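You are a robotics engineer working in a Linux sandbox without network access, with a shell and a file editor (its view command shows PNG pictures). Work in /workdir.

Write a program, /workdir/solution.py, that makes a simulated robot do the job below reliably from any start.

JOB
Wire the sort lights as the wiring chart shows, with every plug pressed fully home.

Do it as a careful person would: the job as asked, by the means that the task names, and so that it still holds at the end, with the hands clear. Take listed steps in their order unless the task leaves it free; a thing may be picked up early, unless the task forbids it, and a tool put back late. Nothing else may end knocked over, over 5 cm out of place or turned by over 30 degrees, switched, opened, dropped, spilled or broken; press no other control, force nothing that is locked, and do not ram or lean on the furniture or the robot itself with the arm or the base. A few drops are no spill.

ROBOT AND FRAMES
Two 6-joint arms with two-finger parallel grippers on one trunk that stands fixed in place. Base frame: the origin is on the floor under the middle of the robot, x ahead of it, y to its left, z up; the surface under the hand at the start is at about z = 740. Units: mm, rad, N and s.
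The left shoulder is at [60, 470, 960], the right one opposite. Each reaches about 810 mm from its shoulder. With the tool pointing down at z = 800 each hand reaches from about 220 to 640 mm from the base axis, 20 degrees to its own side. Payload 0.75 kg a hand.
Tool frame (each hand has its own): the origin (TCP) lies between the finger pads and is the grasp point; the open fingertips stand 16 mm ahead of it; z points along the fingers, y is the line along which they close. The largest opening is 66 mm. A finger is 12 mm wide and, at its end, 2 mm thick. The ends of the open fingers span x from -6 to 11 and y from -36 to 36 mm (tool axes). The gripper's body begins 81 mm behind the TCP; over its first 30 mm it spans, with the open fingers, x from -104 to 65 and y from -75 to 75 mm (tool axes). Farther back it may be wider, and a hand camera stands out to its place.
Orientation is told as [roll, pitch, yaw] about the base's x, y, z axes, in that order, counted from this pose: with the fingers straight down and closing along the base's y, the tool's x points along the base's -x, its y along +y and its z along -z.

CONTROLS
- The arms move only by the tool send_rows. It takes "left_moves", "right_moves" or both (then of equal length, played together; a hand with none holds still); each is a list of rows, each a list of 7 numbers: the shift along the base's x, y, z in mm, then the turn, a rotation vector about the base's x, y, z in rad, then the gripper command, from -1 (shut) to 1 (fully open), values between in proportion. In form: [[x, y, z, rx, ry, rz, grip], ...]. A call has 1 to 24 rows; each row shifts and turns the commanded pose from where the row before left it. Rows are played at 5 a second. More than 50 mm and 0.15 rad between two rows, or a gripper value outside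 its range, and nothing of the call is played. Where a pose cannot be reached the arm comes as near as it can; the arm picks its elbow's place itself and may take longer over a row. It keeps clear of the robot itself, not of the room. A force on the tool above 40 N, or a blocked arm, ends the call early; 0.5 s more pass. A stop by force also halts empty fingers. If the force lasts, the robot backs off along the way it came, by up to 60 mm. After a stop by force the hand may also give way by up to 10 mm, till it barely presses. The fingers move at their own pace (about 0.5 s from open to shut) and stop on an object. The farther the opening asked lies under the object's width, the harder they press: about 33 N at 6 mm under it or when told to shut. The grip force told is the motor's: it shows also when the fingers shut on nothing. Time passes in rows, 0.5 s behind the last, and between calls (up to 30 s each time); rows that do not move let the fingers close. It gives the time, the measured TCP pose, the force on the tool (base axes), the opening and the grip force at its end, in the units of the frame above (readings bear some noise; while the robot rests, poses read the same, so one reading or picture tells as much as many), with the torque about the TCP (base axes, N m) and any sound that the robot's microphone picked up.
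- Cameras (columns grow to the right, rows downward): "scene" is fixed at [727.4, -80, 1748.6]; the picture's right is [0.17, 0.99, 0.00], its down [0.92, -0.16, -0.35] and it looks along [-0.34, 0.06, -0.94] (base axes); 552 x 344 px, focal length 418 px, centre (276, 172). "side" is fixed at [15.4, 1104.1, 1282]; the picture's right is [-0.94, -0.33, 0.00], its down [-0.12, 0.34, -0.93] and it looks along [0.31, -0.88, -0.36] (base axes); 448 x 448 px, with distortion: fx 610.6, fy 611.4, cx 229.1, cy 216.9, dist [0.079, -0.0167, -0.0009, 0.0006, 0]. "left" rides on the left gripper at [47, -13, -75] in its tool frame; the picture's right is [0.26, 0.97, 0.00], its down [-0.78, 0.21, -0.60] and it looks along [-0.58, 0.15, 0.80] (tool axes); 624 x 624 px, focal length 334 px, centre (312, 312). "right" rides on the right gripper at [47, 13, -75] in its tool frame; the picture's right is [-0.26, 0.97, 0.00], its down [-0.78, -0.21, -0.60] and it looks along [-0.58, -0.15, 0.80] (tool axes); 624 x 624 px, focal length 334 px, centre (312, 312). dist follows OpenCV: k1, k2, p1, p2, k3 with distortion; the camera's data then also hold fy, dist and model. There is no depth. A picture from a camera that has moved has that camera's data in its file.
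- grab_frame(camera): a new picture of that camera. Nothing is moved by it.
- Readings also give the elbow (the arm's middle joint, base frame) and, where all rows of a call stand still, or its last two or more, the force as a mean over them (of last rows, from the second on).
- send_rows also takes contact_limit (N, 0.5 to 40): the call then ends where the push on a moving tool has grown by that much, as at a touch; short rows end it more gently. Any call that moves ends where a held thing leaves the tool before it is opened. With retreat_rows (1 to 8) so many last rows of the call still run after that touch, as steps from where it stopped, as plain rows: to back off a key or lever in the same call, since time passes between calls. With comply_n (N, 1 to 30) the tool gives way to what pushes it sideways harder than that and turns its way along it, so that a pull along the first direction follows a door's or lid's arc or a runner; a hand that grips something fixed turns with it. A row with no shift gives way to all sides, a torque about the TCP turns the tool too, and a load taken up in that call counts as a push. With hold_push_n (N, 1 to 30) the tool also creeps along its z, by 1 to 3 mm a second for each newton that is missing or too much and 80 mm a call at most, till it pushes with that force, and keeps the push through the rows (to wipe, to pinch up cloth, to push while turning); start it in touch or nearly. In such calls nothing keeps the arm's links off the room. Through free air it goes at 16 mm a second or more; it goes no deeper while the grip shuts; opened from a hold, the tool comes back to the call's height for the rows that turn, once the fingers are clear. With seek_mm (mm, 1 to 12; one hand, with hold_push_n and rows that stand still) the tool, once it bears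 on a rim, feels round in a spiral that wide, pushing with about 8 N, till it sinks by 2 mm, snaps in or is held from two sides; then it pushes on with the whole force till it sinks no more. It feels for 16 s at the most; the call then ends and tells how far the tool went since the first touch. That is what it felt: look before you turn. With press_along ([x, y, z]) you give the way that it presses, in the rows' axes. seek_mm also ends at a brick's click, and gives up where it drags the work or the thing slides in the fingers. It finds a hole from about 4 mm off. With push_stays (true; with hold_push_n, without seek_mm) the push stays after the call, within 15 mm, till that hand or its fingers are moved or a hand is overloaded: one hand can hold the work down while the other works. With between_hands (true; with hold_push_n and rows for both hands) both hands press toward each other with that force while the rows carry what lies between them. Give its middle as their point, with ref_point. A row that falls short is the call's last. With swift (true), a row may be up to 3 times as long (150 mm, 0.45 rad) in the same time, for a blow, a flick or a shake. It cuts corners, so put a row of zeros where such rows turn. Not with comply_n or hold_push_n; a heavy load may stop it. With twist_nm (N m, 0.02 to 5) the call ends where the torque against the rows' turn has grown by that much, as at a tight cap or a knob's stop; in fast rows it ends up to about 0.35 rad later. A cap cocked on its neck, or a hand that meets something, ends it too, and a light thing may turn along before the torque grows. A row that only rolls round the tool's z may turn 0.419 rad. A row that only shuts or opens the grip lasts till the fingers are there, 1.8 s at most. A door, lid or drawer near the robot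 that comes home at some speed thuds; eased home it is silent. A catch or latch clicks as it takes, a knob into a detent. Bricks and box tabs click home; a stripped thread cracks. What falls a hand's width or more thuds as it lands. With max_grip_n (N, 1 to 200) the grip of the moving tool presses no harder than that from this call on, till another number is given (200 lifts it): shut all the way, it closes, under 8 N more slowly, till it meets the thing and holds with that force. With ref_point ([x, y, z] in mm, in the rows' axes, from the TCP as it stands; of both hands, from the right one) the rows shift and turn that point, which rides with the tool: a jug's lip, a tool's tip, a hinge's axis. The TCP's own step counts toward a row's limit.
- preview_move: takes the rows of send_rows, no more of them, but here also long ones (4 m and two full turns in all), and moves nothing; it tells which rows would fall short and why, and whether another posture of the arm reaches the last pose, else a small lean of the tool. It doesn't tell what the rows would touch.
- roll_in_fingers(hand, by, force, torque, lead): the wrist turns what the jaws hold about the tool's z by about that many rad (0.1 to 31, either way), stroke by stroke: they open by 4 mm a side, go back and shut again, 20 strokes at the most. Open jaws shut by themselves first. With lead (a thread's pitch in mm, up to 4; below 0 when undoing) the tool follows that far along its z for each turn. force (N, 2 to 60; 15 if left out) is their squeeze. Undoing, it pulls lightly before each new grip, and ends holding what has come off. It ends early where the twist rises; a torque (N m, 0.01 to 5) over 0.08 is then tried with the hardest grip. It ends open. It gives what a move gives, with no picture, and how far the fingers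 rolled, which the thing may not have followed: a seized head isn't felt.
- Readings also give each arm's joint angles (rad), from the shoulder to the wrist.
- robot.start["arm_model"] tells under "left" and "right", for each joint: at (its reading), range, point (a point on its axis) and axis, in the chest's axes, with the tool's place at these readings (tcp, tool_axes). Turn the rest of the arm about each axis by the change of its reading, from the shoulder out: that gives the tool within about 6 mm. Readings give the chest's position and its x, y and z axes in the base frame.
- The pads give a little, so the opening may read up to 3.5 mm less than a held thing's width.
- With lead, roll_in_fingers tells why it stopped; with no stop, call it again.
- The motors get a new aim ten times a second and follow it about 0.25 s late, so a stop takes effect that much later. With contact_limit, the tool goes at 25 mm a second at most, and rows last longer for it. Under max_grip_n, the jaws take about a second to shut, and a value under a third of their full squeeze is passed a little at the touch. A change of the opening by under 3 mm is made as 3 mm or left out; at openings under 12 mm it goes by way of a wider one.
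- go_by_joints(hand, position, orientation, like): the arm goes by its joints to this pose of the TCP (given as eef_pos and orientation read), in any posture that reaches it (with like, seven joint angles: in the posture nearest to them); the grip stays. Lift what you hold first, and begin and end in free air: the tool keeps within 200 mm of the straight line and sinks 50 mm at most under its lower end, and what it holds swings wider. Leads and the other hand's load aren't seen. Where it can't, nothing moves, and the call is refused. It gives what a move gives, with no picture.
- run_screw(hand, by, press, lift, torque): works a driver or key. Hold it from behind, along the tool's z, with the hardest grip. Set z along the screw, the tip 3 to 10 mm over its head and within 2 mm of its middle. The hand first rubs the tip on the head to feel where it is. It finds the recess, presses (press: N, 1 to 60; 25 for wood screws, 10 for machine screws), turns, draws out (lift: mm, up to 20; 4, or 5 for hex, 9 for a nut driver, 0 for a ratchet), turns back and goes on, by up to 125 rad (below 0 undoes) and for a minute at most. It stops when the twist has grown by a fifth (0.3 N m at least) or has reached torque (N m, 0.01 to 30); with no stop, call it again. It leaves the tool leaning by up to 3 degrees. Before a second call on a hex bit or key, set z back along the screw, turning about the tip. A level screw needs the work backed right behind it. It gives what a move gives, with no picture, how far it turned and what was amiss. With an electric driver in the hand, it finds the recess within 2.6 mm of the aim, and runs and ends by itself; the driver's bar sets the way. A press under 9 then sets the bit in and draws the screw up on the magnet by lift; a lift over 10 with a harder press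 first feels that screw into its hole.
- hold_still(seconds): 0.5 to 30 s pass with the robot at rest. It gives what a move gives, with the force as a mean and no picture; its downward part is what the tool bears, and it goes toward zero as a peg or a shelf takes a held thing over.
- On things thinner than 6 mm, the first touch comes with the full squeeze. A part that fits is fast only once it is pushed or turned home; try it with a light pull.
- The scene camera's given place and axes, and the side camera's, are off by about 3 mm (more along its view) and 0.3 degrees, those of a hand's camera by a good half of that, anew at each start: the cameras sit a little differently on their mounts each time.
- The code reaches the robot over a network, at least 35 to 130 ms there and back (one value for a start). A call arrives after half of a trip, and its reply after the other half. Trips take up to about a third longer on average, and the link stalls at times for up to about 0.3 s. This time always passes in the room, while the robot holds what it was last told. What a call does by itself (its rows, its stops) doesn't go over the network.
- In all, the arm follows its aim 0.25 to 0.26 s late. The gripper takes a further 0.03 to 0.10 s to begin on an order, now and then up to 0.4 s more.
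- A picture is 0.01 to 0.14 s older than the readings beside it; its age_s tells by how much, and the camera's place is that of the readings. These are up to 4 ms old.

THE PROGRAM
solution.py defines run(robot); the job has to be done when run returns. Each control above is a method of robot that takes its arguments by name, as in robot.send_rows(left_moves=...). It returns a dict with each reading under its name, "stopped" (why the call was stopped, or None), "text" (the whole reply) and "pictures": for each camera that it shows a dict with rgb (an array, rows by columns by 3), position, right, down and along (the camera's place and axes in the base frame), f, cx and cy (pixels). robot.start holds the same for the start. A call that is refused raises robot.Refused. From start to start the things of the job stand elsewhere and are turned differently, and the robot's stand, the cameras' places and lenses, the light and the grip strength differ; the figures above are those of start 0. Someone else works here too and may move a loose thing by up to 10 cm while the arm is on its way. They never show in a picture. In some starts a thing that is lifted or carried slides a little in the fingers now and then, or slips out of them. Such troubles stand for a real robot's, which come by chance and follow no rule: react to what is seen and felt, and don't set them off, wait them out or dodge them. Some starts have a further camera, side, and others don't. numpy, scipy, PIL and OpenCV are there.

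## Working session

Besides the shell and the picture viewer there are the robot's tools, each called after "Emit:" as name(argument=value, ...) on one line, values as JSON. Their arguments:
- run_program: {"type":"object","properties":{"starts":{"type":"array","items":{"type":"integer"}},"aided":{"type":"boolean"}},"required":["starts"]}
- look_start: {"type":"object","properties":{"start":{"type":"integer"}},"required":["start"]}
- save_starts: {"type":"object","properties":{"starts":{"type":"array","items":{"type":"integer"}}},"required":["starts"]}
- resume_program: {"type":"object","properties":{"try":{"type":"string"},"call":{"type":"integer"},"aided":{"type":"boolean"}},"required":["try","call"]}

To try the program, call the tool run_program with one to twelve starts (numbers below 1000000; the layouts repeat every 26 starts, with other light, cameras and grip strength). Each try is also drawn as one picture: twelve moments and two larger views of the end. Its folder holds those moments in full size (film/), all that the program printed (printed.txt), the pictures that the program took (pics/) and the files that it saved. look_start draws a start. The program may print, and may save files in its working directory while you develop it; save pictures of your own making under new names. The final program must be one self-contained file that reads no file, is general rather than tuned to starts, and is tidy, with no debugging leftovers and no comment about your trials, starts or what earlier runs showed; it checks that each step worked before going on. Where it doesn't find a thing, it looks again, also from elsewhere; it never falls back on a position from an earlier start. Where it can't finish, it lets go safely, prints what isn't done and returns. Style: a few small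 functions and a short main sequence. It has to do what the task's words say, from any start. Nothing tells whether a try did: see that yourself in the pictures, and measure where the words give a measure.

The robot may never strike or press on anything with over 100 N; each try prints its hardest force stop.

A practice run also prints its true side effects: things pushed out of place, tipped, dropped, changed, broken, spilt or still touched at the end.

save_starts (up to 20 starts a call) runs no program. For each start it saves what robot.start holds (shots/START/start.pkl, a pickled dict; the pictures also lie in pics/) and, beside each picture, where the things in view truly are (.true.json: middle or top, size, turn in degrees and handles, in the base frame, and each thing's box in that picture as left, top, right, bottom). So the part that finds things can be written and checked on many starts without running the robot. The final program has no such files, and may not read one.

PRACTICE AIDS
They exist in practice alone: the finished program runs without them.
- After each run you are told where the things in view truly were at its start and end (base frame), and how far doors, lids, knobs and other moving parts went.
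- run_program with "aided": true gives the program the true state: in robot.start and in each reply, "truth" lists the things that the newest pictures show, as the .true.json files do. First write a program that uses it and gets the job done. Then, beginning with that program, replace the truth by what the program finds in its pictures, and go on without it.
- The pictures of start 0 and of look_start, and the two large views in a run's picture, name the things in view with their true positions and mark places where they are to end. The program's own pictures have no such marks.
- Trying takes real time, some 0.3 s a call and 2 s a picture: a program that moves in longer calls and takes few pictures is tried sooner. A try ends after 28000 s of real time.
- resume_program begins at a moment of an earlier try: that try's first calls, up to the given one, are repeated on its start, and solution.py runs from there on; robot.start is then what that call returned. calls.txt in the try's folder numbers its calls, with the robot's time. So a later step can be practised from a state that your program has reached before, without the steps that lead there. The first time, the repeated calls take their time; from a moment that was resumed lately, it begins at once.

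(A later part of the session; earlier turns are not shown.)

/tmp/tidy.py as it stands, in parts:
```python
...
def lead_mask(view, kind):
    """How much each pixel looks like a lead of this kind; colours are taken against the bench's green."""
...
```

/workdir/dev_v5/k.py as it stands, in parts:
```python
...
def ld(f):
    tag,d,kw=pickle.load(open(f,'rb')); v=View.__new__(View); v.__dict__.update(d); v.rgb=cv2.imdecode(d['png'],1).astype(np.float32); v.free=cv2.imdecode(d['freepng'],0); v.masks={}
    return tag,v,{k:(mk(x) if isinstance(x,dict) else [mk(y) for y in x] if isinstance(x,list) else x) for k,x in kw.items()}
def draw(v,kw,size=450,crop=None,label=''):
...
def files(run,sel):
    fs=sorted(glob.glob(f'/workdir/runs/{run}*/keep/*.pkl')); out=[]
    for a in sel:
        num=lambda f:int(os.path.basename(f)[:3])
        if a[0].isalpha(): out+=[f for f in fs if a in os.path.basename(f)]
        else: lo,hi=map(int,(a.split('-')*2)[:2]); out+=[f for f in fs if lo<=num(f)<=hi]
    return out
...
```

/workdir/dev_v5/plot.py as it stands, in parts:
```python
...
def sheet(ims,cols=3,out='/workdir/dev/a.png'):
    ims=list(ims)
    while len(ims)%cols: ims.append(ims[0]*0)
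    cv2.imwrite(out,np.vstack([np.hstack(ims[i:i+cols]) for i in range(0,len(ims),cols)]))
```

```bash
cd /workdir; ls runs | tail -30; grep -n "TROUBLE\|PLAN\|SEATED\|LAY DOWN\|ANEW\|AGAIN\|HEARD" runs/032_start64/log.txt | cut -c1-220 | head -120
```

```text
026_start14
026_start15
026_start16
027_start17
027_start18
027_start19
027_start20
027_start21
027_start22
027_start23
027_start24
027_start33
027_start51
028_start23
029_start22
030_start52
030_start53
030_start54
030_start55
030_start56
030_start57
030_start58
030_start59
030_start60
030_start61
031_start60
032_start62
032_start64
032_start82
032_start86
56:PLAN ['B OUT', 'C IN'] right 60 [413.2 -111.2 747.9] [-15.2 -4.1 -1.4] 0.84 0.00 [1.02 0.76 1.63 -0.86 0.81 -1.21] 0.16
104:HEARD heard: snap
117:SEATED B OUT 116.50
150:PLAN ['C IN'] right 56 [456.0 -6.0 749.6] [82.2 -4.0 92.7] 0.81 1.00 [0.71 0.88 1.37 0.91 0.56 1.71] 11.95
165:TROUBLE holding stopped in row 17 (right hand): the held thing left the tool; the commanded pose is now the measured one 0.00
166:TROUBLE stopped in row 17 (right hand): the held thing left the tool; the commanded pose is now the measured one
176:PLAN ['C IN'] left 84 [473.4 58.3 749.7] [114.2 7.0 90.5] 0.85 0.82 [0.78 1.11 0.73 0.03 1.28 -0.39] 20.19
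190:TROUBLE holding this hand cannot bring the plug to its socket as it holds it 12.90
191:LAY DOWN [475.1 58.1 749.7] [113.6 10.6 89.8] [113.6 10.6 89.8]
194:TROUBLE this hand cannot bring the plug to its socket as it holds it
223:PLAN ['C IN'] left 80 [473.0 56.8 752.3] [112.9 11.8 97.0] 0.69 0.23 [0.78 1.09 0.76 0.04 1.26 -0.41] 14.62
238:TROUBLE holding this hand cannot bring the plug to its socket as it holds it 12.80
239:LAY DOWN [366.5 -95.4 747.0] [180.0 -0.0 0.0] [180.0 25.0 147.0]
244:TROUBLE this hand cannot bring the plug to its socket as it holds it
252:PLAN ['C IN'] right 64 [359.1 -99.9 750.2] [-159.1 4.0 -17.4] 0.85 0.03 [0.81 0.97 1.07 0.17 1.48 0.40] 0.95
266:TROUBLE holding this hand cannot bring the plug to its socket as it holds it 20.40
267:LAY DOWN [366.5 -95.4 747.0] [180.0 -0.0 0.0] [180.0 -0.0 0.0]
272:TROUBLE this hand cannot bring the plug to its socket as it holds it
280:PLAN ['C IN'] right 56 [365.6 -94.0 750.5] [-173.6 2.2 -27.2] 0.83 0.08 [0.74 1.10 0.86 0.32 1.66 0.58] 5.28
293:TROUBLE holding this hand cannot bring the plug to its socket as it holds it 20.60
294:LAY DOWN [366.6 -125.3 747.0] [180.0 -0.0 0.0] [180.0 -0.0 0.0]
299:TROUBLE this hand cannot bring the plug to its socket as it holds it
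307:PLAN ['C IN'] right 60 [365.1 -123.0 750.8] [-159.1 3.6 28.1] 0.79 0.10 [0.76 0.99 1.06 0.18 1.55 0.36] 1.31
320:TROUBLE holding this hand cannot bring the plug to its socket as it holds it 20.60
321:LAY DOWN [366.6 -125.3 747.0] [180.0 -0.0 0.0] [180.0 0.0 0.0]
326:TROUBLE this hand cannot bring the plug to its socket as it holds it
334:PLAN ['C IN'] right 68 [365.8 -119.4 751.0] [-163.7 3.6 -26.8] 0.85 0.08 [0.77 0.88 1.24 0.16 1.34 0.43] 4.38
347:TROUBLE holding this hand cannot bring the plug to its socket as it holds it 20.20
348:LAY DOWN [366.6 -125.4 747.0] [180.0 -0.0 0.0] [180.0 0.0 0.0]
353:TROUBLE this hand cannot bring the plug to its socket as it holds it
355:ANEW B OUT
378:HEARD heard: pop
399:HEARD heard: snap
423:SEATED B OUT 385.90
446:PLAN ['C IN'] right 72 [383.7 -58.8 747.8] [163.2 -3.9 -5.1] 0.80 0.00 [0.76 1.01 0.99 0.34 1.37 0.95] 3.57
474:HEARD heard: snap
500:SEATED C IN 450.30
510:PLAN ['C OUT', 'D IN'] right 60 [387.5 -181.7 748.2] [-5.1 -4.5 -2.4] 0.79 0.00 [0.97 0.57 2.06 -1.23 0.57 -0.98] 0.16
552:HEARD heard: snap
562:SEATED C OUT 508.50
570:PLAN ['D IN'] right 64 [455.9 -214.1 749.9] [-97.7 -3.8 -12.9] 0.78 0.05 [0.72 0.99 1.07 -0.33 1.51 -0.61] 1.69
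583:TROUBLE holding this hand cannot bring the plug to its socket as it holds it 20.60
584:LAY DOWN [364.4 -185.2 747.0] [-145.0 -0.0 0.0] [-145.0 -0.0 0.0]
589:TROUBLE this hand cannot bring the plug to its socket as it holds it
597:PLAN ['D IN'] right 56 [369.7 -188.3 747.1] [-142.8 -0.4 -1.5] 0.90 0.00 [0.71 0.99 1.12 0.04 1.65 0.06] 0.00
647:HEARD heard: snap
657:SEATED D IN 588.00
667:PLAN ['D OUT', 'BUZZER IN'] right 56 [425.6 -255.9 748.8] [-113.7 10.8 1.3] 0.87 0.14 [0.63 0.81 1.42 -0.20 1.30 -0.43] 1.63
710:HEARD heard: snap
720:SEATED D OUT 642.70
738:PLAN ['BUZZER IN'] right 60 [496.4 -147.3 756.6] [177.5 22.8 58.1] 0.64 0.54 [0.60 1.01 0.92 0.08 1.34 0.62] 7.30
914:TROUBLE holding the plug does not find the socket BUZZER IN 15.80
915:LAY DOWN [397.0 -297.9 747.0] [180.0 -0.0 0.0] [180.0 15.0 0.0]
921:TROUBLE the arm has not arrived
924:TROUBLE stopped (right hand): the force on the tool passed its limit at 49 N (the readings are from after the stop); the commanded pose is now the measured one
927:TROUBLE stopped (right hand): the force on the tool passed its limit at 49 N (the readings are from after the stop); the commanded pose is now the measured one
930:TROUBLE stopped (right hand): the force on the tool passed its limit at 51 N (the readings are from after the stop); the commanded pose is now the measured one
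933:TROUBLE stopped (right hand): the force on the tool passed its limit at 52 N (the readings are from after the stop); the commanded pose is now the measured one
936:TROUBLE stopped (right hand): the force on the tool passed its limit at 51 N (the readings are from after the stop); the commanded pose is now the measured one
939:TROUBLE stopped (right hand): the force on the tool passed its limit at 51 N (the readings are from after the stop); the commanded pose is now the measured one
941:ANEW D OUT
964:HEARD heard: pop
970:TROUBLE holding stopped (right hand): the arm was blocked; the commanded pose is now the measured one 15.80
971:LAY DOWN [394.0 -239.2 747.0] [0.000 -0.000 0.000] [0.000 -0.000 0.000]
973:TROUBLE stopped (right hand): the force on the tool passed its limit at 40 N (the readings are from after the stop); the commanded pose is now the measured one
976:TROUBLE stopped (right hand): the force on the tool passed its limit at 55 N (the readings are from after the stop); the commanded pose is now the measured one
979:TROUBLE stopped (right hand): the force on the tool passed its limit at 54 N (the readings are from after the stop); the commanded pose is now the measured one
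982:TROUBLE stopped (right hand): the force on the tool passed its limit at 59 N (the readings are from after the stop); the commanded pose is now the measured one
985:TROUBLE stopped (right hand): the force on the tool passed its limit at 53 N (the readings are from after the stop); the commanded pose is now the measured one
988:TROUBLE stopped (right hand): the force on the tool passed its limit at 52 N (the readings are from after the stop); the commanded pose is now the measured one
991:TROUBLE stopped (right hand): the force on the tool passed its limit at 63 N (the readings are from after the stop); the commanded pose is now the measured one
994:TROUBLE stopped (right hand): the force on the tool passed its limit at 56 N (the readings are from after the stop); the commanded pose is now the measured one
997:TROUBLE stopped (right hand): the force on the tool passed its limit at 79 N (the readings are from after the stop); the commanded pose is now the measured one
1000:TROUBLE stopped (right hand): the force on the tool passed its limit at 53 N (the readings are from after the stop); the commanded pose is now the measured one
1003:TROUBLE stopped (right hand): the force on the tool passed its limit at 62 N (the readings are from after the stop); the commanded pose is now the measured one
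1006:TROUBLE stopped (right hand): the force on the tool passed its limit at 53 N (the readings are from after the stop); the commanded pose is now the measured one
1007:HEARD heard: pop
1014:PLAN ['D OUT', 'BUZZER IN'] right 60 [497.9 -222.0 758.3] [-170.6 31.3 14.1] 0.84 0.15 [0.51 0.77 1.38 -0.01 1.00 0.36] 2.71
1106:HEARD heard: snap
1115:SEATED D OUT 1020.40
1118:HEARD heard: thud
1124:PLAN ['BUZZER IN'] right 56 [454.4 -300.1 750.2] [124.2 13.8 0.3] 0.75 0.00 [0.23 0.68 1.67 0.40 1.00 0.95] 0.00
1153:HEARD heard: snap
1174:SEATED BUZZER IN 1073.10
1183:PLAN ['A OUT', 'B IN'] left 52 [438.6 137.9 747.4] [25.9 0.6 2.2] 0.83 0.00 [0.98 0.79 1.57 -0.86 0.89 -1.11] 0.16
1215:HEARD heard: snap
1235:SEATED A OUT 1126.40
1243:PLAN ['B IN'] right 64 [395.4 -43.9 750.3] [166.9 11.6 -13.3] 0.76 0.33 [0.81 1.03 0.91 0.23 1.36 0.98] 5.34
1278:HEARD heard: snap
1298:SEATED B IN 1180.60
1309:PLAN ['CONTROLLER OUT', 'A IN'] left 52 [425.1 397.9 747.9] [-1.21 1.65 -2.60] 0.83 0.00 [0.28 0.43 2.49 -2.74 0.44 -0.15] 1.77
1362:HEARD heard: snap
1372:SEATED A IN 1252.60
1380:PLAN ['CONTROLLER OUT'] left 64 [418.9 193.2 749.9] [139.2 4.0 92.9] 0.78 0.82 [0.66 0.92 1.17 0.01 1.43 -0.07] 11.04
1393:TROUBLE holding this hand cannot bring the plug to its socket as it holds it 12.80
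1394:LAY DOWN [365.8 108.7 747.0] [180.0 -0.0 0.0] [180.0 25.0 147.0]
1399:TROUBLE this hand cannot bring the plug to its socket as it holds it
1407:PLAN ['CONTROLLER OUT'] left 64 [373.6 120.9 747.5] [147.1 2.8 0.3] 0.87 0.00 [0.79 1.00 1.03 0.12 1.50 0.17] 0.64
1443:HEARD heard: snap
1453:SEATED CONTROLLER OUT 1327.60
1462:PLAN ['SCANNER DATA', 'CONTROLLER DATA'] right 60 [387.0 -11.3 750.8] [131.2 -1.0 102.4] 0.78 0.51 [0.74 1.00 1.07 0.61 1.16 1.33] 6.27
1476:TROUBLE holding this hand cannot bring the plug to its socket as it holds it 16.90
1477:LAY DOWN [391.7 41.5 747.0] [0.000 -0.000 0.000] [0.000 -0.000 0.000]
1484:TROUBLE this hand cannot bring the plug to its socket as it holds it
1492:PLAN ['SCANNER DATA', 'CONTROLLER DATA'] right 60 [380.2 -56.4 749.3] [67.8 -6.6 -7.2] 0.85 0.00 [0.82 0.65 1.89 1.56 0.23 1.30] 4.34
1505:TROUBLE holding this hand cannot bring the plug to its socket as it holds it 16.90
1506:LAY DOWN [393.1 -56.6 747.0] [-25.0 -0.0 0.0] [-25.0 0.0 0.0]
1513:TROUBLE this hand cannot bring the plug to its socket as it holds it
1526:PLAN ['SCANNER DATA', 'CONTROLLER DATA'] right 64 [405.9 -54.0 747.4] [38.2 2.6 -2.4] 0.53 0.00 [0.91 0.71 1.64 -0.24 0.44 -2.69] 2.07
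1540:TROUBLE holding this hand cannot bring the plug to its socket as it holds it 16.80
1541:LAY DOWN [393.1 -53.6 747.0] [-25.0 -0.0 0.0] [-25.0 0.0 0.0]
1545:TROUBLE this hand cannot bring the plug to its socket as it holds it
1548:HEARD heard: thud
1554:PLAN ['SCANNER DATA', 'CONTROLLER DATA'] left 84 [437.3 -3.8 749.8] [164.1 14.8 4.3] 0.76 0.00 [0.92 1.10 0.75 -0.07 1.16 0.65] 10.21
1570:TROUBLE holding this hand cannot bring the plug to its socket as it holds it 17.20
1571:LAY DOWN [391.7 56.8 747.0] [0.000 -0.000 0.000] [0.000 0.000 0.000]
1575:TROUBLE this hand cannot bring the plug to its socket as it holds it
1578:HEARD heard: thud
1593:PLAN ['SCANNER DATA', 'CONTROLLER DATA'] left 76 [388.9 -31.1 751.4] [112.1 19.9 -0.0] 0.71 0.00 [0.98 1.09 0.77 0.05 1.18 -0.24] 6.10
1627:HEARD heard: snap
```

```bash
cd /workdir; sed -n 720,760p runs/032_start64/log.txt | cut -c1-200; echo ...; sed -n 905,1014p runs/032_start64/log.txt | cut -c1-200; ls runs/032_start64/check | head -60; cat runs/032_start64/printed.txt | tail -20 | cut -c1-300
```

```text
SEATED D OUT 642.70
CHECK 522 step 642.70
jump right [402.3 -290.7 923.9] [0.68 0.09 2.00 -0.50 0.98 -1.66] [0.000 -0.011 0.004 -0.002 0.003 0.005] 646.90
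  row 69 84 0.63 [-0.07 -0.14 0.52] [0.011 0.034 0.105]
KEEP 63 look
look [446.9 -314.3 747.0] 0.94
  merits
jump right [413.4 -240.7 916.9] [0.76 0.22 1.84 -0.49 1.04 -1.60] [-0.002 -0.008 0.007 0.005 -0.000 -0.001] 650.10
  row 55 74 0.43 [0.215 0.245 0.174] [-0.012 0.032 0.116]
KEEP 64 look
look [457.9 -264.4 740.0] 0.94
  merits
jump right [403.4 -120.7 916.9] [0.96 0.48 1.43 -0.46 1.25 -1.50] [-0.003 -0.005 0.007 0.004 -0.002 -0.001] 652.10
  row 77 100 0.23 [0.110 0.287 -0.121] [0.057 0.010 0.031]
KEEP 65 look
look [447.9 -144.4 740.0] 0.94 ('l', 498, -147, 180, 1.09) ('s', 390, -18, 120, 1.14)
  merits (np.float64(3.0), 1)
  lying 0.60 752 [177.  10. -19.] 0.59 752 [177.  12. -19.] 0.49 751 [177.  -6.  84.] 0.64 757 [177.  23.  58.]
PLAN ['BUZZER IN'] right 60 [496.4 -147.3 756.6] [177.5 22.8 58.1] 0.64 0.54 [0.60 1.01 0.92 0.08 1.34 0.62] 7.30
jump right [509.3 -147.8 862.0] [0.59 0.91 0.77 0.08 1.58 0.63] [0.002 0.000 0.003 -0.000 0.003 -0.001] 655.30
follow right 2 [507.0 -147.7 805.1] [0.59 0.96 0.87 0.08 1.43 0.63] [0.000 0.012 -0.027 0.001 0.020 -0.003] 656.30
  row 0 19 0.00 [0.000 0.000 0.000] [0.000 0.000 0.000]
  lying 0.28 750 [179.   6. -22.] 0.26 753 [179.  17. -17.] 0.30 752 [178. -11.  67.] 0.26 754 [178.  17.  59.]
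  lying 0.54 763 [178.  41. -31.] 0.55 764 [178.  44. -33.] 0.28 756 [174. -29.  74.] 0.64 764 [178.  46.  38.]
KEEP 66 near
near 0.64 [486.9 -142.9 763.8] [178.2 46.0 38.4] was [496.4 -147.3 756.6] [177.5 22.8 58.1]
follow right 5 [482.6 -142.7 797.4] [0.72 0.70 1.44 -0.26 0.84 0.92] [-0.001 0.006 -0.008 0.009 0.011 -0.002] 658.50
follow right 2 [485.4 -142.8 787.8] [0.72 0.72 1.43 -0.26 0.83 0.92] [0.001 -0.002 -0.002 0.002 0.010 0.002] 659.50
  settle [-1.27 -1.01 3.80]
  settle [1.41 0.80 1.24]
  settle [0.81 1.00 -0.17]
follow right 3 [488.7 -142.9 776.3] [0.72 0.75 1.42 -0.27 0.81 0.92] [0.001 -0.003 0.000 0.001 0.005 -0.001] 662.20
picked 16.30 33.00 [17.1 -0.4 20.5] 60 0.10 59.93
CARRY BUZZER IN 0 None 0 
follow right 3 [486.5 -141.7 837.6] [0.72 0.64 1.40 -0.24 0.94 0.88] [-0.001 0.007 -0.002 0.007 0.007 -0.010] 664.40
jump right [517.8 -237.0 869.0] [0.45 0.35 1.93 0.23 0.20 0.24] [0.003 -0.001 -0.003 -0.007 0.007 0.000] 666.20
REFUSED right [0.45 0.35 1.93 0.22 0.21 0.24] [0.40 0.47 2.13 0.69 -0.54 -0.39] [550.4 -331.3 843.8]
follow right 6 [550.4 -331.3 843.8] [0.40 0.47 2.13 0.69 -0.54 -0.39] [0.011 0.001 -0.010 -0.011 0.027 -0.007] 668.10
CHECK 542 hover 668.10
  row 41 55 1.55 [-1.05 -0.00 0.14] [-0.046 0.011 0.010]
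KEEP 67 held
...
  settle [1.80 3.05 1.74]
  settle [-0.62 2.51 -1.16]
  settle [-0.41 2.03 -1.12]
  settle [-0.73 -0.13 -1.45]
  settle [-2.00 2.72 -1.56]
  settle [-0.61 3.01 -1.62]
  probe [6.0 0.3 0.0] 6 [7.3 3.8 0.1] [-0.43 0.08 0.58] [-11.3, -3.8, 13.8] False
  probe [6.0 0.3 0.0] 11 [7.7 3.9 0.0] [-0.82 0.04 0.63] [-10.1, -3.8, 20.5] False
follow right 4 [542.0 -332.1 839.9] [0.41 0.54 2.21 0.45 -0.85 -0.12] [0.003 0.005 -0.009 -0.012 0.008 -0.007] 821.00
TROUBLE holding the plug does not find the socket BUZZER IN 15.80
LAY DOWN [397.0 -297.9 747.0] [180.0 -0.0 0.0] [180.0 15.0 0.0]
follow right 3 [534.2 -328.1 899.1] [0.42 0.34 2.25 0.53 -0.70 -0.23] [0.022 0.010 0.000 -0.001 0.008 -0.017] 822.50
jump right [534.2 -328.1 899.1] [0.42 0.34 2.25 0.53 -0.70 -0.23] [0.020 0.001 0.000 -0.002 0.012 -0.004] 823.30
jump right [488.5 -311.3 868.2] [0.36 0.21 2.23 0.39 -0.07 -0.04] [0.001 -0.008 0.001 -0.039 0.004 0.039] 824.90
jump right [446.7 -304.6 839.8] [0.34 0.27 2.05 0.25 0.55 0.15] [0.010 -0.010 -0.004 0.010 -0.013 0.007] 826.40
jump right [404.8 -297.9 811.4] [0.40 0.51 1.74 0.12 1.16 0.35] [0.005 -0.022 -0.035 0.029 -0.048 0.030] 827.80
TROUBLE the arm has not arrived
CHECK 717 step 830.30
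jump right [427.5 -286.9 930.0] [0.46 0.41 1.46 -0.01 1.56 -0.05] [-0.014 0.018 0.026 0.056 -0.173 0.223] 831.90
TROUBLE stopped (right hand): the force on the tool passed its limit at 49 N (the readings are from after the stop); the commanded pose is now the measured one
CHECK 719 step 832.70
jump right [427.5 -286.9 930.0] [0.46 0.41 1.46 -0.01 1.56 -0.05] [-0.006 0.020 0.006 0.035 -0.158 0.179] 834.20
TROUBLE stopped (right hand): the force on the tool passed its limit at 49 N (the readings are from after the stop); the commanded pose is now the measured one
CHECK 721 step 835.00
jump right [427.5 -286.9 930.0] [0.46 0.41 1.46 -0.01 1.56 -0.05] [0.001 0.025 -0.016 0.022 -0.142 0.143] 836.40
TROUBLE stopped (right hand): the force on the tool passed its limit at 51 N (the readings are from after the stop); the commanded pose is now the measured one
CHECK 723 step 837.20
jump right [427.5 -286.9 930.0] [0.46 0.41 1.46 -0.01 1.56 -0.05] [0.001 0.025 -0.016 0.010 -0.132 0.132] 838.70
TROUBLE stopped (right hand): the force on the tool passed its limit at 52 N (the readings are from after the stop); the commanded pose is now the measured one
CHECK 725 step 839.50
jump right [427.5 -286.9 930.0] [0.46 0.41 1.46 -0.01 1.56 -0.05] [0.001 0.025 -0.016 0.009 -0.132 0.129] 840.90
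TROUBLE stopped (right hand): the force on the tool passed its limit at 51 N (the readings are from after the stop); the commanded pose is now the measured one
CHECK 727 step 841.70
jump right [427.5 -286.9 930.0] [0.46 0.41 1.46 -0.01 1.56 -0.05] [0.003 0.025 -0.016 0.007 -0.133 0.124] 843.20
TROUBLE stopped (right hand): the force on the tool passed its limit at 51 N (the readings are from after the stop); the commanded pose is now the measured one
CHECK 729 step 844.00
ANEW D OUT
jump right [474.5 -268.6 891.9] [0.34 0.26 1.89 0.42 0.69 -0.20] [0.001 -0.005 -0.003 -0.005 0.011 -0.001] 846.00
jump right [492.7 -266.6 870.2] [0.42 0.26 2.12 0.77 0.07 -0.44] [-0.003 -0.001 -0.001 -0.004 0.008 -0.005] 847.40
jump right [511.0 -264.6 848.5] [0.62 0.43 2.11 1.12 -0.54 -0.67] [-0.001 -0.005 0.001 0.007 0.007 -0.009] 848.90
  row 51 83 0.54 [-0.46 0.26 0.19] [0.003 0.051 0.046]
socket D OUT [0.48 -0.35 -0.07] [0.002 0.046 0.043]
KEEP 70 stand
standing D OUT 0.45 1.00 [0.31 0.85 0.36] [0.93 1.28 -1.47]
socket D OUT [0.48 -0.35 -0.07] [0.002 0.046 0.043]
follow right 6 [539.7 -264.9 815.4] [0.57 0.57 2.01 1.01 -0.54 -0.58] [-0.002 -0.003 0.005 -0.011 0.009 0.011] 852.00
  settle [-4.08 0.14 2.07]
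  settle [-0.80 0.82 -1.25]
  settle [0.68 0.69 -1.55]
follow right 3 [552.9 -264.9 806.5] [0.55 0.61 1.96 0.99 -0.53 -0.58] [0.007 0.000 0.002 0.010 0.003 0.001] 854.90
  pull 6 [-1.17 0.92 -0.68] [2.8, 2.1, -10.4] 15.80
  pull 8 [-1.28 1.08 -0.60] [4.7, 2.8, -16.0] 15.80
  pull 10 [-0.87 1.37 -0.71] [3.2, 3.5, -16.8] 15.80
  pull 12 [-1.20 1.34 0.59] [6.3, 2.7, -17.5] 15.80
  pull 14 [-1.11 1.74 1.89] [-0.9, 2.6, -16.6] 15.80
  pull 16 [-1.20 1.86 2.01] [2.2, 3.0, -19.0] 15.80
  pull 18 [-1.20 1.86 1.90] [1.0, 3.0, -19.1] 15.80
  pull 20 [-1.00 2.07 2.21] [-0.8, 0.9, -22.1] 15.80
  pull 22 [-0.43 2.40 3.45] [-3.2, -1.2, -19.7] 15.80
HEARD heard: pop
  pull 24 [1.5 3.5 7.8] [-2.4, 2.4, -18.8] 15.90
  pull 26 [13.2 5.6 45.7] [0.1, 3.1, -10.7] 15.80
CARRY D OUT 0 [343.0 -294.5 740.0] 0 
follow right 3 [557.3 -259.3 912.2] [0.57 0.38 1.97 1.20 -0.53 -0.91] [0.003 0.094 -0.004 0.011 0.010 -0.011] 868.60
jump right [557.3 -259.3 912.2] [0.57 0.38 1.97 1.20 -0.53 -0.91] [0.004 0.089 -0.003 0.014 0.012 -0.017] 869.30
TROUBLE holding stopped (right hand): the arm was blocked; the commanded pose is now the measured one 15.80
LAY DOWN [394.0 -239.2 747.0] [0.000 -0.000 0.000] [0.000 -0.000 0.000]
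jump right [541.9 -258.9 923.3] [0.59 0.32 1.96 1.49 -0.49 -1.23] [0.001 0.116 0.000 -0.026 0.008 0.026] 871.50
TROUBLE stopped (right hand): the force on the tool passed its limit at 40 N (the readings are from after the stop); the commanded pose is now the measured one
CHECK 755 step 874.90
jump right [328.5 -275.2 884.4] [0.87 0.05 2.21 -0.56 0.91 -1.38] [-0.27 0.34 -0.22 1.74 -1.15 0.02] 876.90
TROUBLE stopped (right hand): the force on the tool passed its limit at 55 N (the readings are from after the stop); the commanded pose is now the measured one
CHECK 758 step 880.50
jump right [449.6 -245.0 876.1] [0.47 0.18 2.18 0.70 0.17 -1.48] [0.06 0.19 -0.17 0.51 -0.33 0.01] 882.20
TROUBLE stopped (right hand): the force on the tool passed its limit at 54 N (the readings are from after the stop); the commanded pose is now the measured one
CHECK 761 step 885.00
jump right [450.5 -250.6 875.1] [0.44 0.18 2.16 0.72 0.24 -1.58] [0.06 0.19 -0.17 0.63 -0.32 -0.09] 886.70
TROUBLE stopped (right hand): the force on the tool passed its limit at 59 N (the readings are from after the stop); the commanded pose is now the measured one
CHECK 764 step 888.60
jump right [457.5 -248.6 872.0] [0.42 0.21 2.15 0.96 0.24 -1.78] [0.07 0.16 -0.16 0.58 -0.29 -0.10] 890.10
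TROUBLE stopped (right hand): the force on the tool passed its limit at 53 N (the readings are from after the stop); the commanded pose is now the measured one
CHECK 767 step 892.00
jump right [450.8 -249.4 871.2] [0.40 0.20 2.16 1.00 0.30 -1.90] [0.07 0.17 -0.17 0.70 -0.30 -0.15] 893.50
TROUBLE stopped (right hand): the force on the tool passed its limit at 52 N (the readings are from after the stop); the commanded pose is now the measured one
CHECK 770 step 896.70
jump right [457.0 -248.2 870.1] [0.41 0.22 2.14 0.95 0.29 -1.79] [0.05 0.15 -0.15 0.58 -0.24 -0.12] 898.20
TROUBLE stopped (right hand): the force on the tool passed its limit at 63 N (the readings are from after the stop); the commanded pose is now the measured one
CHECK 773 step 900.40
jump right [459.7 -246.3 872.8] [0.42 0.22 2.09 0.67 0.33 -1.52] [0.03 0.15 -0.12 0.50 -0.27 0.02] 901.90
TROUBLE stopped (right hand): the force on the tool passed its limit at 56 N (the readings are from after the stop); the commanded pose is now the measured one
CHECK 776 step 903.80
jump right [452.2 -257.1 879.3] [0.40 0.25 1.92 0.33 0.69 -0.73] [0.02 0.12 0.00 0.41 -0.45 -0.24] 905.30
TROUBLE stopped (right hand): the force on the tool passed its limit at 79 N (the readings are from after the stop); the commanded pose is now the measured one
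CHECK 779 step 908.70
jump right [450.5 -256.4 878.0] [0.41 0.27 1.89 0.30 0.75 -0.64] [0.01 0.12 0.01 0.30 -0.46 -0.10] 910.30
TROUBLE stopped (right hand): the force on the tool passed its limit at 53 N (the readings are from after the stop); the commanded pose is now the measured one
CHECK 782 step 913.60
jump right [377.5 -280.7 890.1] [0.59 0.32 1.75 -0.11 1.34 -0.41] [-0.17 0.08 0.11 0.57 -0.95 -0.12] 915.20
TROUBLE stopped (right hand): the force on the tool passed its limit at 62 N (the readings are from after the stop); the commanded pose is now the measured one
CHECK 785 step 918.50
jump right [377.5 -280.7 890.1] [0.59 0.32 1.75 -0.11 1.34 -0.41] [-0.17 0.09 0.08 0.48 -0.88 0.02] 920.10
TROUBLE stopped (right hand): the force on the tool passed its limit at 53 N (the readings are from after the stop); the commanded pose is now the measured one
HEARD heard: pop
CHECK 788 step 923.00
jump right [377.5 -280.7 890.1] [0.59 0.32 1.75 -0.11 1.34 -0.41] [-0.004 0.000 0.001 -0.001 -0.005 -0.006] 925.00
  row 74 123 1.03 [0.14 0.46 -0.26] [-0.116 0.144 0.022]
KEEP 71 look
look [367.0 -297.9 747.0] 0.94 ('l', 502, -220, -160, 1.18)
  lying 0.84 758 [-171.   31.   14.] 0.83 758 [-171.   31.   14.] 0.80 758 [-170.   29.  129.] 0.79 759 [-170.   28.  117.]
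PLAN ['D OUT', 'BUZZER IN'] right 60 [497.9 -222.0 758.3] [-170.6 31.3 14.1] 0.84 0.15 [0.51 0.77 1.38 -0.01 1.00 0.36] 2.71
0037_step.pkl
0054_hover.pkl
0071_back.pkl
0090_step.pkl
0117_step.pkl
0137_step.pkl
0168_step.pkl
0188_step.pkl
0207_step.pkl
0226_step.pkl
0245_step.pkl
0270_hover.pkl
0283_back.pkl
0301_step.pkl
0321_hover.pkl
0333_back.pkl
0355_step.pkl
0377_hover.pkl
0388_back.pkl
0403_step.pkl
0422_step.pkl
0437_hover.pkl
0453_back.pkl
0475_step.pkl
0494_hover.pkl
0507_back.pkl
0522_step.pkl
0542_hover.pkl
0717_step.pkl
0719_step.pkl
0721_step.pkl
0723_step.pkl
0725_step.pkl
0727_step.pkl
0729_step.pkl
0755_step.pkl
0758_step.pkl
0761_step.pkl
0764_step.pkl
0767_step.pkl
0770_step.pkl
0773_step.pkl
0776_step.pkl
0779_step.pkl
0782_step.pkl
0785_step.pkl
0788_step.pkl
0806_hover.pkl
0868_back.pkl
0883_step.pkl
0897_hover.pkl
0912_back.pkl
0927_step.pkl
0944_hover.pkl
0956_back.pkl
0971_step.pkl
0985_hover.pkl
1005_back.pkl
1019_step.pkl
1040_hover.pkl
D OUT - BUZZER IN: stopped (right hand): the force on the tool passed its limit at 52 N (the readings are from after the stop); the commanded pose is now the measured one
lifting the right hand: stopped in row 3 (right hand): the force on the tool passed its limit at 61 N (the readings are from after the stop); the commanded pose is now the measured one
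D OUT - BUZZER IN: stopped (right hand): the force on the tool passed its limit at 63 N (the readings are from after the stop); the commanded pose is now the measured one
lifting the right hand: stopped in row 2 (right hand): the force on the tool passed its limit at 49 N (the readings are from after the stop); the commanded pose is now the measured one
D OUT - BUZZER IN: stopped (right hand): the force on the tool passed its limit at 56 N (the readings are from after the stop); the commanded pose is now the measured one
lifting the right hand: stopped in row 3 (right hand): the force on the tool passed its limit at 51 N (the readings are from after the stop); the commanded pose is now the measured one
D OUT - BUZZER IN: stopped (right hand): the force on the tool passed its limit at 79 N (the readings are from after the stop); the commanded pose is now the measured one
lifting the right hand: stopped in row 3 (right hand): the force on the tool passed its limit at 50 N (the readings are from after the stop); the commanded pose is now the measured one
D OUT - BUZZER IN: stopped (right hand): the force on the tool passed its limit at 53 N (the readings are from after the stop); the commanded pose is now the measured one
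lifting the right hand: stopped in row 3 (right hand): the force on the tool passed its limit at 54 N (the readings are from after the stop); the commanded pose is now the measured one
D OUT - BUZZER IN: stopped (right hand): the force on the tool passed its limit at 62 N (the readings are from after the stop); the commanded pose is now the measured one
lifting the right hand: stopped in row 3 (right hand): the force on the tool passed its limit at 51 N (the readings are from after the stop); the commanded pose is now the measured one
D OUT - BUZZER IN: stopped (right hand): the force on the tool passed its limit at 53 N (the readings are from after the stop); the commanded pose is now the measured one
CONTROLLER OUT - A IN: this hand cannot bring the plug to its socket as it holds it
SCANNER DATA - CONTROLLER DATA: this hand cannot bring the plug to its socket as it holds it
SCANNER DATA - CONTROLLER DATA: this hand cannot bring the plug to its socket as it holds it
SCANNER DATA - CONTROLLER DATA: this hand cannot bring the plug to its socket as it holds it
SCANNER DATA - CONTROLLER DATA: this hand cannot bring the plug to its socket as it holds it
C OUT: the plug has not stayed in C OUT
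All leads are wired and their plugs are home.
```

```bash
cd /workdir; ls runs/032_start64/film; cd dev; python3 k.py -c 4 -s 450 032_start64 65-72
```

```text
00_0s.png
01_55s.png
02_105s.png
03_174s.png
04_276s.png
05_426s.png
06_683s.png
07_841s.png
08_1036s.png
09_1275s.png
10_1570s.png
11_1867s.png
```

View /workdir/dev/a.png

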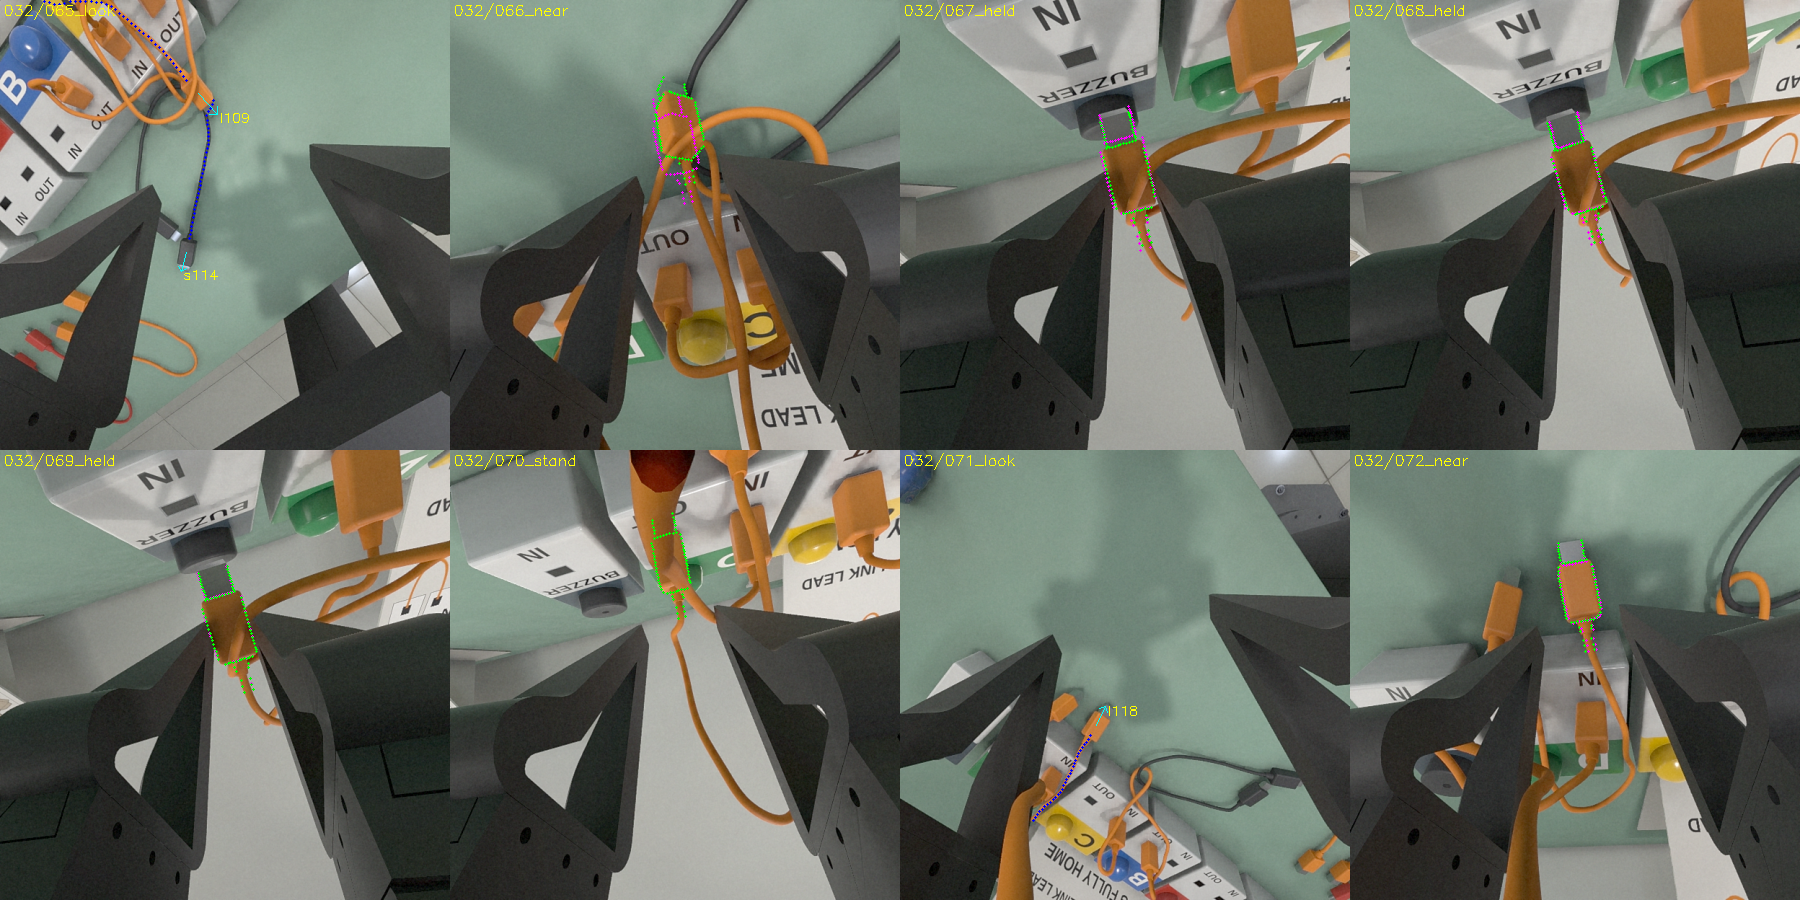

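View /workdir/runs/032_start64/film/07_841s.png

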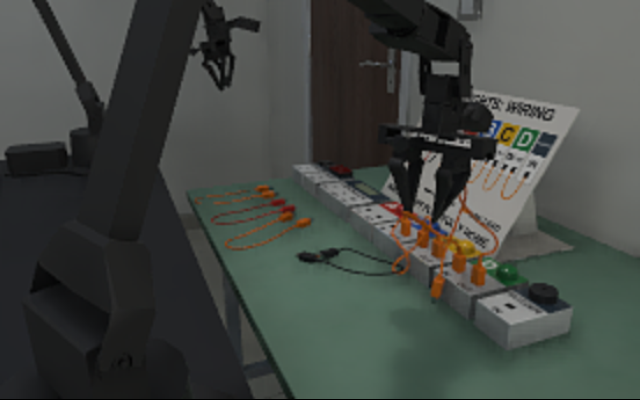

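```bash
cd /workdir; sed -n 660,760p runs/032_start64/log.txt | grep -v settle | cut -c1-200 | head -60; sed -n 700,730p runs/032_start64/calls.txt | cut -c1-220
```

```text
jump right [441.0 -255.3 883.7] [0.37 0.24 1.93 0.45 0.76 -0.65] [0.001 -0.002 0.006 0.002 -0.003 -0.003] 591.50
jump right [404.9 -272.3 892.1] [0.57 0.40 1.62 -0.12 1.39 -0.43] [-0.001 -0.002 0.002 0.000 -0.001 0.001] 593.00
  row 97 142 0.93 [-0.011 0.177 0.079] [-0.167 0.142 0.056]
KEEP 58 look
look [394.4 -289.5 749.0] 0.94 ('l', 424, -255, -120, 1.29) ('l', 451, -265, -130, 1.26)
  lying 0.81 749 [-125.   12.   -0.] 0.81 749 [-125.   12.   -0.] 0.76 751 [-125.   11.   78.] 0.77 751 [-125.   11.   78.]
  lying 0.87 749 [-114.   11.    1.] 0.84 747 [-115.    1.    0.] 0.75 751 [-114.   11.   78.] 0.82 751 [-114.   10.   78.]
PLAN ['D OUT', 'BUZZER IN'] right 56 [425.6 -255.9 748.8] [-113.7 10.8 1.3] 0.87 0.14 [0.63 0.81 1.42 -0.20 1.30 -0.43] 1.63
jump right [437.3 -229.4 848.7] [0.65 0.70 1.28 -0.19 1.55 -0.46] [-0.003 -0.001 0.002 0.001 0.005 -0.001] 596.80
follow right 3 [434.4 -235.9 793.1] [0.64 0.77 1.35 -0.19 1.41 -0.44] [-0.001 0.005 -0.012 0.001 0.009 -0.003] 598.00
  row 0 3 0.00 [0.000 0.000 0.000] [0.000 0.000 0.000]
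  lying 0.83 748 [-115.    2.   -0.] 0.83 748 [-115.    2.   -0.] 0.69 749 [-116.   -3.   76.] 0.68 748 [-115.   -0.   75.]
KEEP 59 near
near 0.83 [426.0 -256.0 747.8] [-114.7 2.2 -0.5] was [425.6 -255.9 748.8] [-113.7 10.8 1.3]
follow right 3 [435.2 -236.0 775.5] [0.66 0.91 1.19 -0.24 1.57 -0.40] [-0.000 0.003 -0.002 0.004 0.002 0.002] 599.60
follow right 2 [433.0 -240.7 767.0] [0.66 0.91 1.22 -0.24 1.54 -0.40] [0.002 0.004 -0.008 0.000 0.007 0.001] 600.60
follow right 3 [430.4 -246.5 755.3] [0.65 0.92 1.26 -0.25 1.50 -0.40] [0.004 -0.001 -0.002 0.001 0.004 0.002] 602.60
picked 15.80 32.80 [17.2 -1.4 21.6] 56 0.06 55.96
CARRY D OUT 0 [342.9 -314.3 740.0] 1.00 
follow right 3 [431.6 -239.9 815.4] [0.66 0.82 1.23 -0.24 1.63 -0.42] [0.002 -0.003 0.012 0.005 -0.001 0.002] 604.90
follow right 7 [446.1 -208.4 1000.0] [0.64 0.56 0.98 -0.12 1.86 -0.51] [0.004 -0.002 0.001 0.001 0.006 -0.005] 607.00
follow right 17 [322.9 -314.3 1030.0] [1.00 -0.52 2.46 -1.09 0.93 1.59] [-0.001 -0.026 0.001 0.009 0.005 -0.007] 611.00
follow right 3 [322.9 -314.3 980.0] [1.00 -0.42 2.58 -1.26 0.84 1.85] [0.004 -0.013 -0.001 0.012 0.003 -0.000] 612.20
follow right 5 [447.0 -289.3 940.0] [0.68 0.02 2.31 -1.63 0.57 2.07] [0.006 -0.011 0.011 0.006 0.002 0.001] 613.80
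follow right 6 [551.1 -264.3 845.1] [0.56 0.51 1.97 -2.00 0.52 2.39] [0.006 -0.003 0.004 0.010 0.006 -0.002] 615.70
CHECK 494 hover 615.70
  row 61 82 0.53 [-0.200 -0.295 -0.181] [-0.073 -0.106 0.037]
KEEP 60 held
held 0.53 [1.01 0.52 0.21] [0.29 -0.23 0.94]
socket D OUT [0.052 0.285 -0.024] [-0.067 -0.094 0.036]
follow right 3 [551.4 -264.0 832.1] [0.55 0.54 1.97 -2.09 0.53 2.50] [0.005 -0.006 0.000 0.012 0.003 -0.006] 617.40
follow right 4 [551.4 -264.0 826.1] [0.55 0.55 1.97 -2.11 0.54 2.52] [0.003 -0.002 0.001 0.005 0.003 -0.000] 618.80
  probe [0.000 0.000 0.000] 6 [0.95 -0.87 -4.41] [0.29 0.14 -0.41] [-0.8, -2.2, 7.4] False
  probe [0.000 0.000 0.000] 11 [0.6 -1.1 -7.3] [0.43 0.41 -0.49] [3.0, 0.7, 10.3] False
  probe [0.000 0.000 0.000] 14 [0.6 -1.0 -8.6] [0.65 0.62 -0.36] [3.0, 1.5, 13.0] False
  probe [0.000 0.000 0.000] 17 [0.5 -1.0 -9.4] [0.79 0.94 -0.28] [3.9, 2.5, 18.3] False
  row 53 83 1.31 [-0.63 0.32 0.53] [-0.042 0.043 0.090]
socket D OUT [0.59 -0.45 -0.43] [-0.040 0.032 0.084]
KEEP 61 stand
standing D OUT 0.64 1.00 [-0.51 0.30 2.23] [1.24 0.14 -0.97]
CHECK 507 back 627.60
jump right [531.6 -266.1 850.4] [0.57 0.45 2.04 -2.02 0.51 2.44] [0.002 -0.004 0.003 0.010 -0.000 -0.009] 629.00
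follow right 4 [552.0 -265.6 836.0] [0.54 0.52 1.97 -2.05 0.49 2.46] [0.004 -0.003 -0.003 0.026 -0.003 -0.025] 630.40
  back 7 [-0.65 -0.68 -0.20] [0.9, 0.5, 7.9] 7.90 False
HEARD heard: snap
  back 13 [-1.84 -0.53 -2.84] [2.0, -0.7, 15.2] 7.90 True
  back 18 [-2.11 -0.23 -3.04] [0.4, 0.1, 22.7] 7.90 True
  back 22 [-2.20 -0.32 -3.03] [-0.6, -0.2, 26.8] 7.90 True
  back 24 [-2.24 -0.28 -3.01] [-0.7, -0.4, 28.8] 7.90 True
  rock [0.0 6.0 0.0] [-2.24 -0.28 -3.01] [3.1, 1.0, 29.3] 7.90 True
  row 50 80 0.46 [-0.48 0.07 0.12] [-0.062 -0.017 0.048]
socket D OUT [0.38 -0.08 -0.18] [-0.059 -0.016 0.046]
KEEP 62 stand
standing D OUT 0.61 1.00 [-0.74 0.45 -0.33] [-0.62 -1.34 -0.71]
SEATED D OUT 642.70
CHECK 522 step 642.70
jump right [402.3 -290.7 923.9] [0.68 0.09 2.00 -0.50 0.98 -1.66] [0.000 -0.011 0.004 -0.002 0.003 0.005] 646.90
  row 69 84 0.63 [-0.07 -0.14 0.52] [0.011 0.034 0.105]
KEEP 63 look
look [446.9 -314.3 747.0] 0.94
700 813.5 s send_rows
701 814.3 s send_rows
702 815.1 s send_rows
703 815.9 s send_rows
704 816.7 s send_rows
705 817.7 s send_rows
706 818.7 s send_rows
707 819.6 s send_rows
708 821.0 s send_rows
709 822.5 s send_rows
710 823.3 s go_by_joints
711 824.9 s go_by_joints
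712 826.4 s go_by_joints
713 827.8 s go_by_joints
714 828.8 s send_rows
715 830.3 s send_rows
716 831.9 s go_by_joints
717 832.7 s send_rows
718 834.2 s go_by_joints
719 835.0 s send_rows
720 836.4 s go_by_joints
721 837.2 s send_rows
722 838.7 s go_by_joints
723 839.5 s send_rows
724 840.9 s go_by_joints
725 841.7 s send_rows
726 843.2 s go_by_joints
727 844.0 s send_rows
728 846.0 s go_by_joints
729 847.4 s go_by_joints
730 848.9 s go_by_joints
```

```bash
cd /workdir; tail -22 runs/032_start82/log.txt | cut -c1-220; cd dev; cat > t_sc.py <<'EOF'
from k import *
ims=[]
for f in files('032_start82',['88-89']):
    tag,v,kw=ld(f); ims.append(draw(v,kw,624,None,f[-12:]))
    m=lead_mask(v,'scanner'); ims.append(cv2.cvtColor((255*m).astype(np.uint8),cv2.COLOR_GRAY2BGR))
sheet(ims,2)
EOF
python3 t_sc.py
```

```text
  back 13 [1.41 -0.16 0.55] [-2.3, 1.5, 16.7] 8.30 True
  back 18 [0.87 0.27 -0.88] [-1.8, 0.9, 22.2] 8.30 True
  back 22 [0.86 0.34 -0.87] [-0.7, 0.9, 26.6] 8.30 True
  back 24 [0.84 0.32 -0.97] [-0.3, 1.3, 27.7] 8.30 True
  rock [0.0 6.0 0.0] [0.84 0.32 -0.97] [0.3, 1.5, 29.9] 8.30 True
  row 77 105 0.27 [-0.10 -0.05 0.39] [-0.030 -0.002 0.029]
socket CONTROLLER OUT [0.10 0.03 -0.36] [-0.029 -0.005 0.026]
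KEEP 87 stand
standing CONTROLLER OUT 0.52 1.00 [-0.50 0.13 -1.21] [-1.05 -0.95 0.40]
SEATED CONTROLLER OUT 912.50
CHECK 818 step 912.50
jump left [473.2 171.0 872.7] [0.85 0.49 1.72 -0.97 0.83 1.96] [-0.004 0.000 -0.001 0.007 0.001 -0.009] 914.60
jump left [436.5 149.1 882.5] [0.81 0.48 1.54 -0.33 1.00 1.78] [0.002 -0.003 0.005 -0.000 -0.000 -0.001] 916.10
jump left [399.8 127.1 892.3] [0.67 0.50 1.46 0.30 1.18 1.59] [0.000 0.001 -0.005 -0.004 0.010 -0.000] 917.60
  row 85 127 1.37 [-0.03 -0.48 -0.17] [-0.105 0.218 -0.001]
KEEP 88 look
look [388.8 110.1 749.0] 0.96 ('s', 409, 136, 30, 1.21) ('s', 430, 88, 30, 1.11) ('p', 454, 287, -10, 1.22)
  lying 0.53 748 [30. -2.  9.] 0.52 748 [30. -2.  9.] 0.49 754 [30. 14. 75.] 0.52 753 [30. 10. 75.]
jump left [408.8 156.4 872.4] [0.63 0.42 1.66 0.28 0.94 2.04] [0.002 -0.001 -0.001 -0.005 0.004 -0.003] 921.40
  row 22 31 1.71 [-0.02 -0.54 -0.22] [-0.241 0.044 -0.122]
KEEP 89 look
look [408.9 135.6 749.0] 1.00 ('p', 454, 289, -10, 1.24)
```

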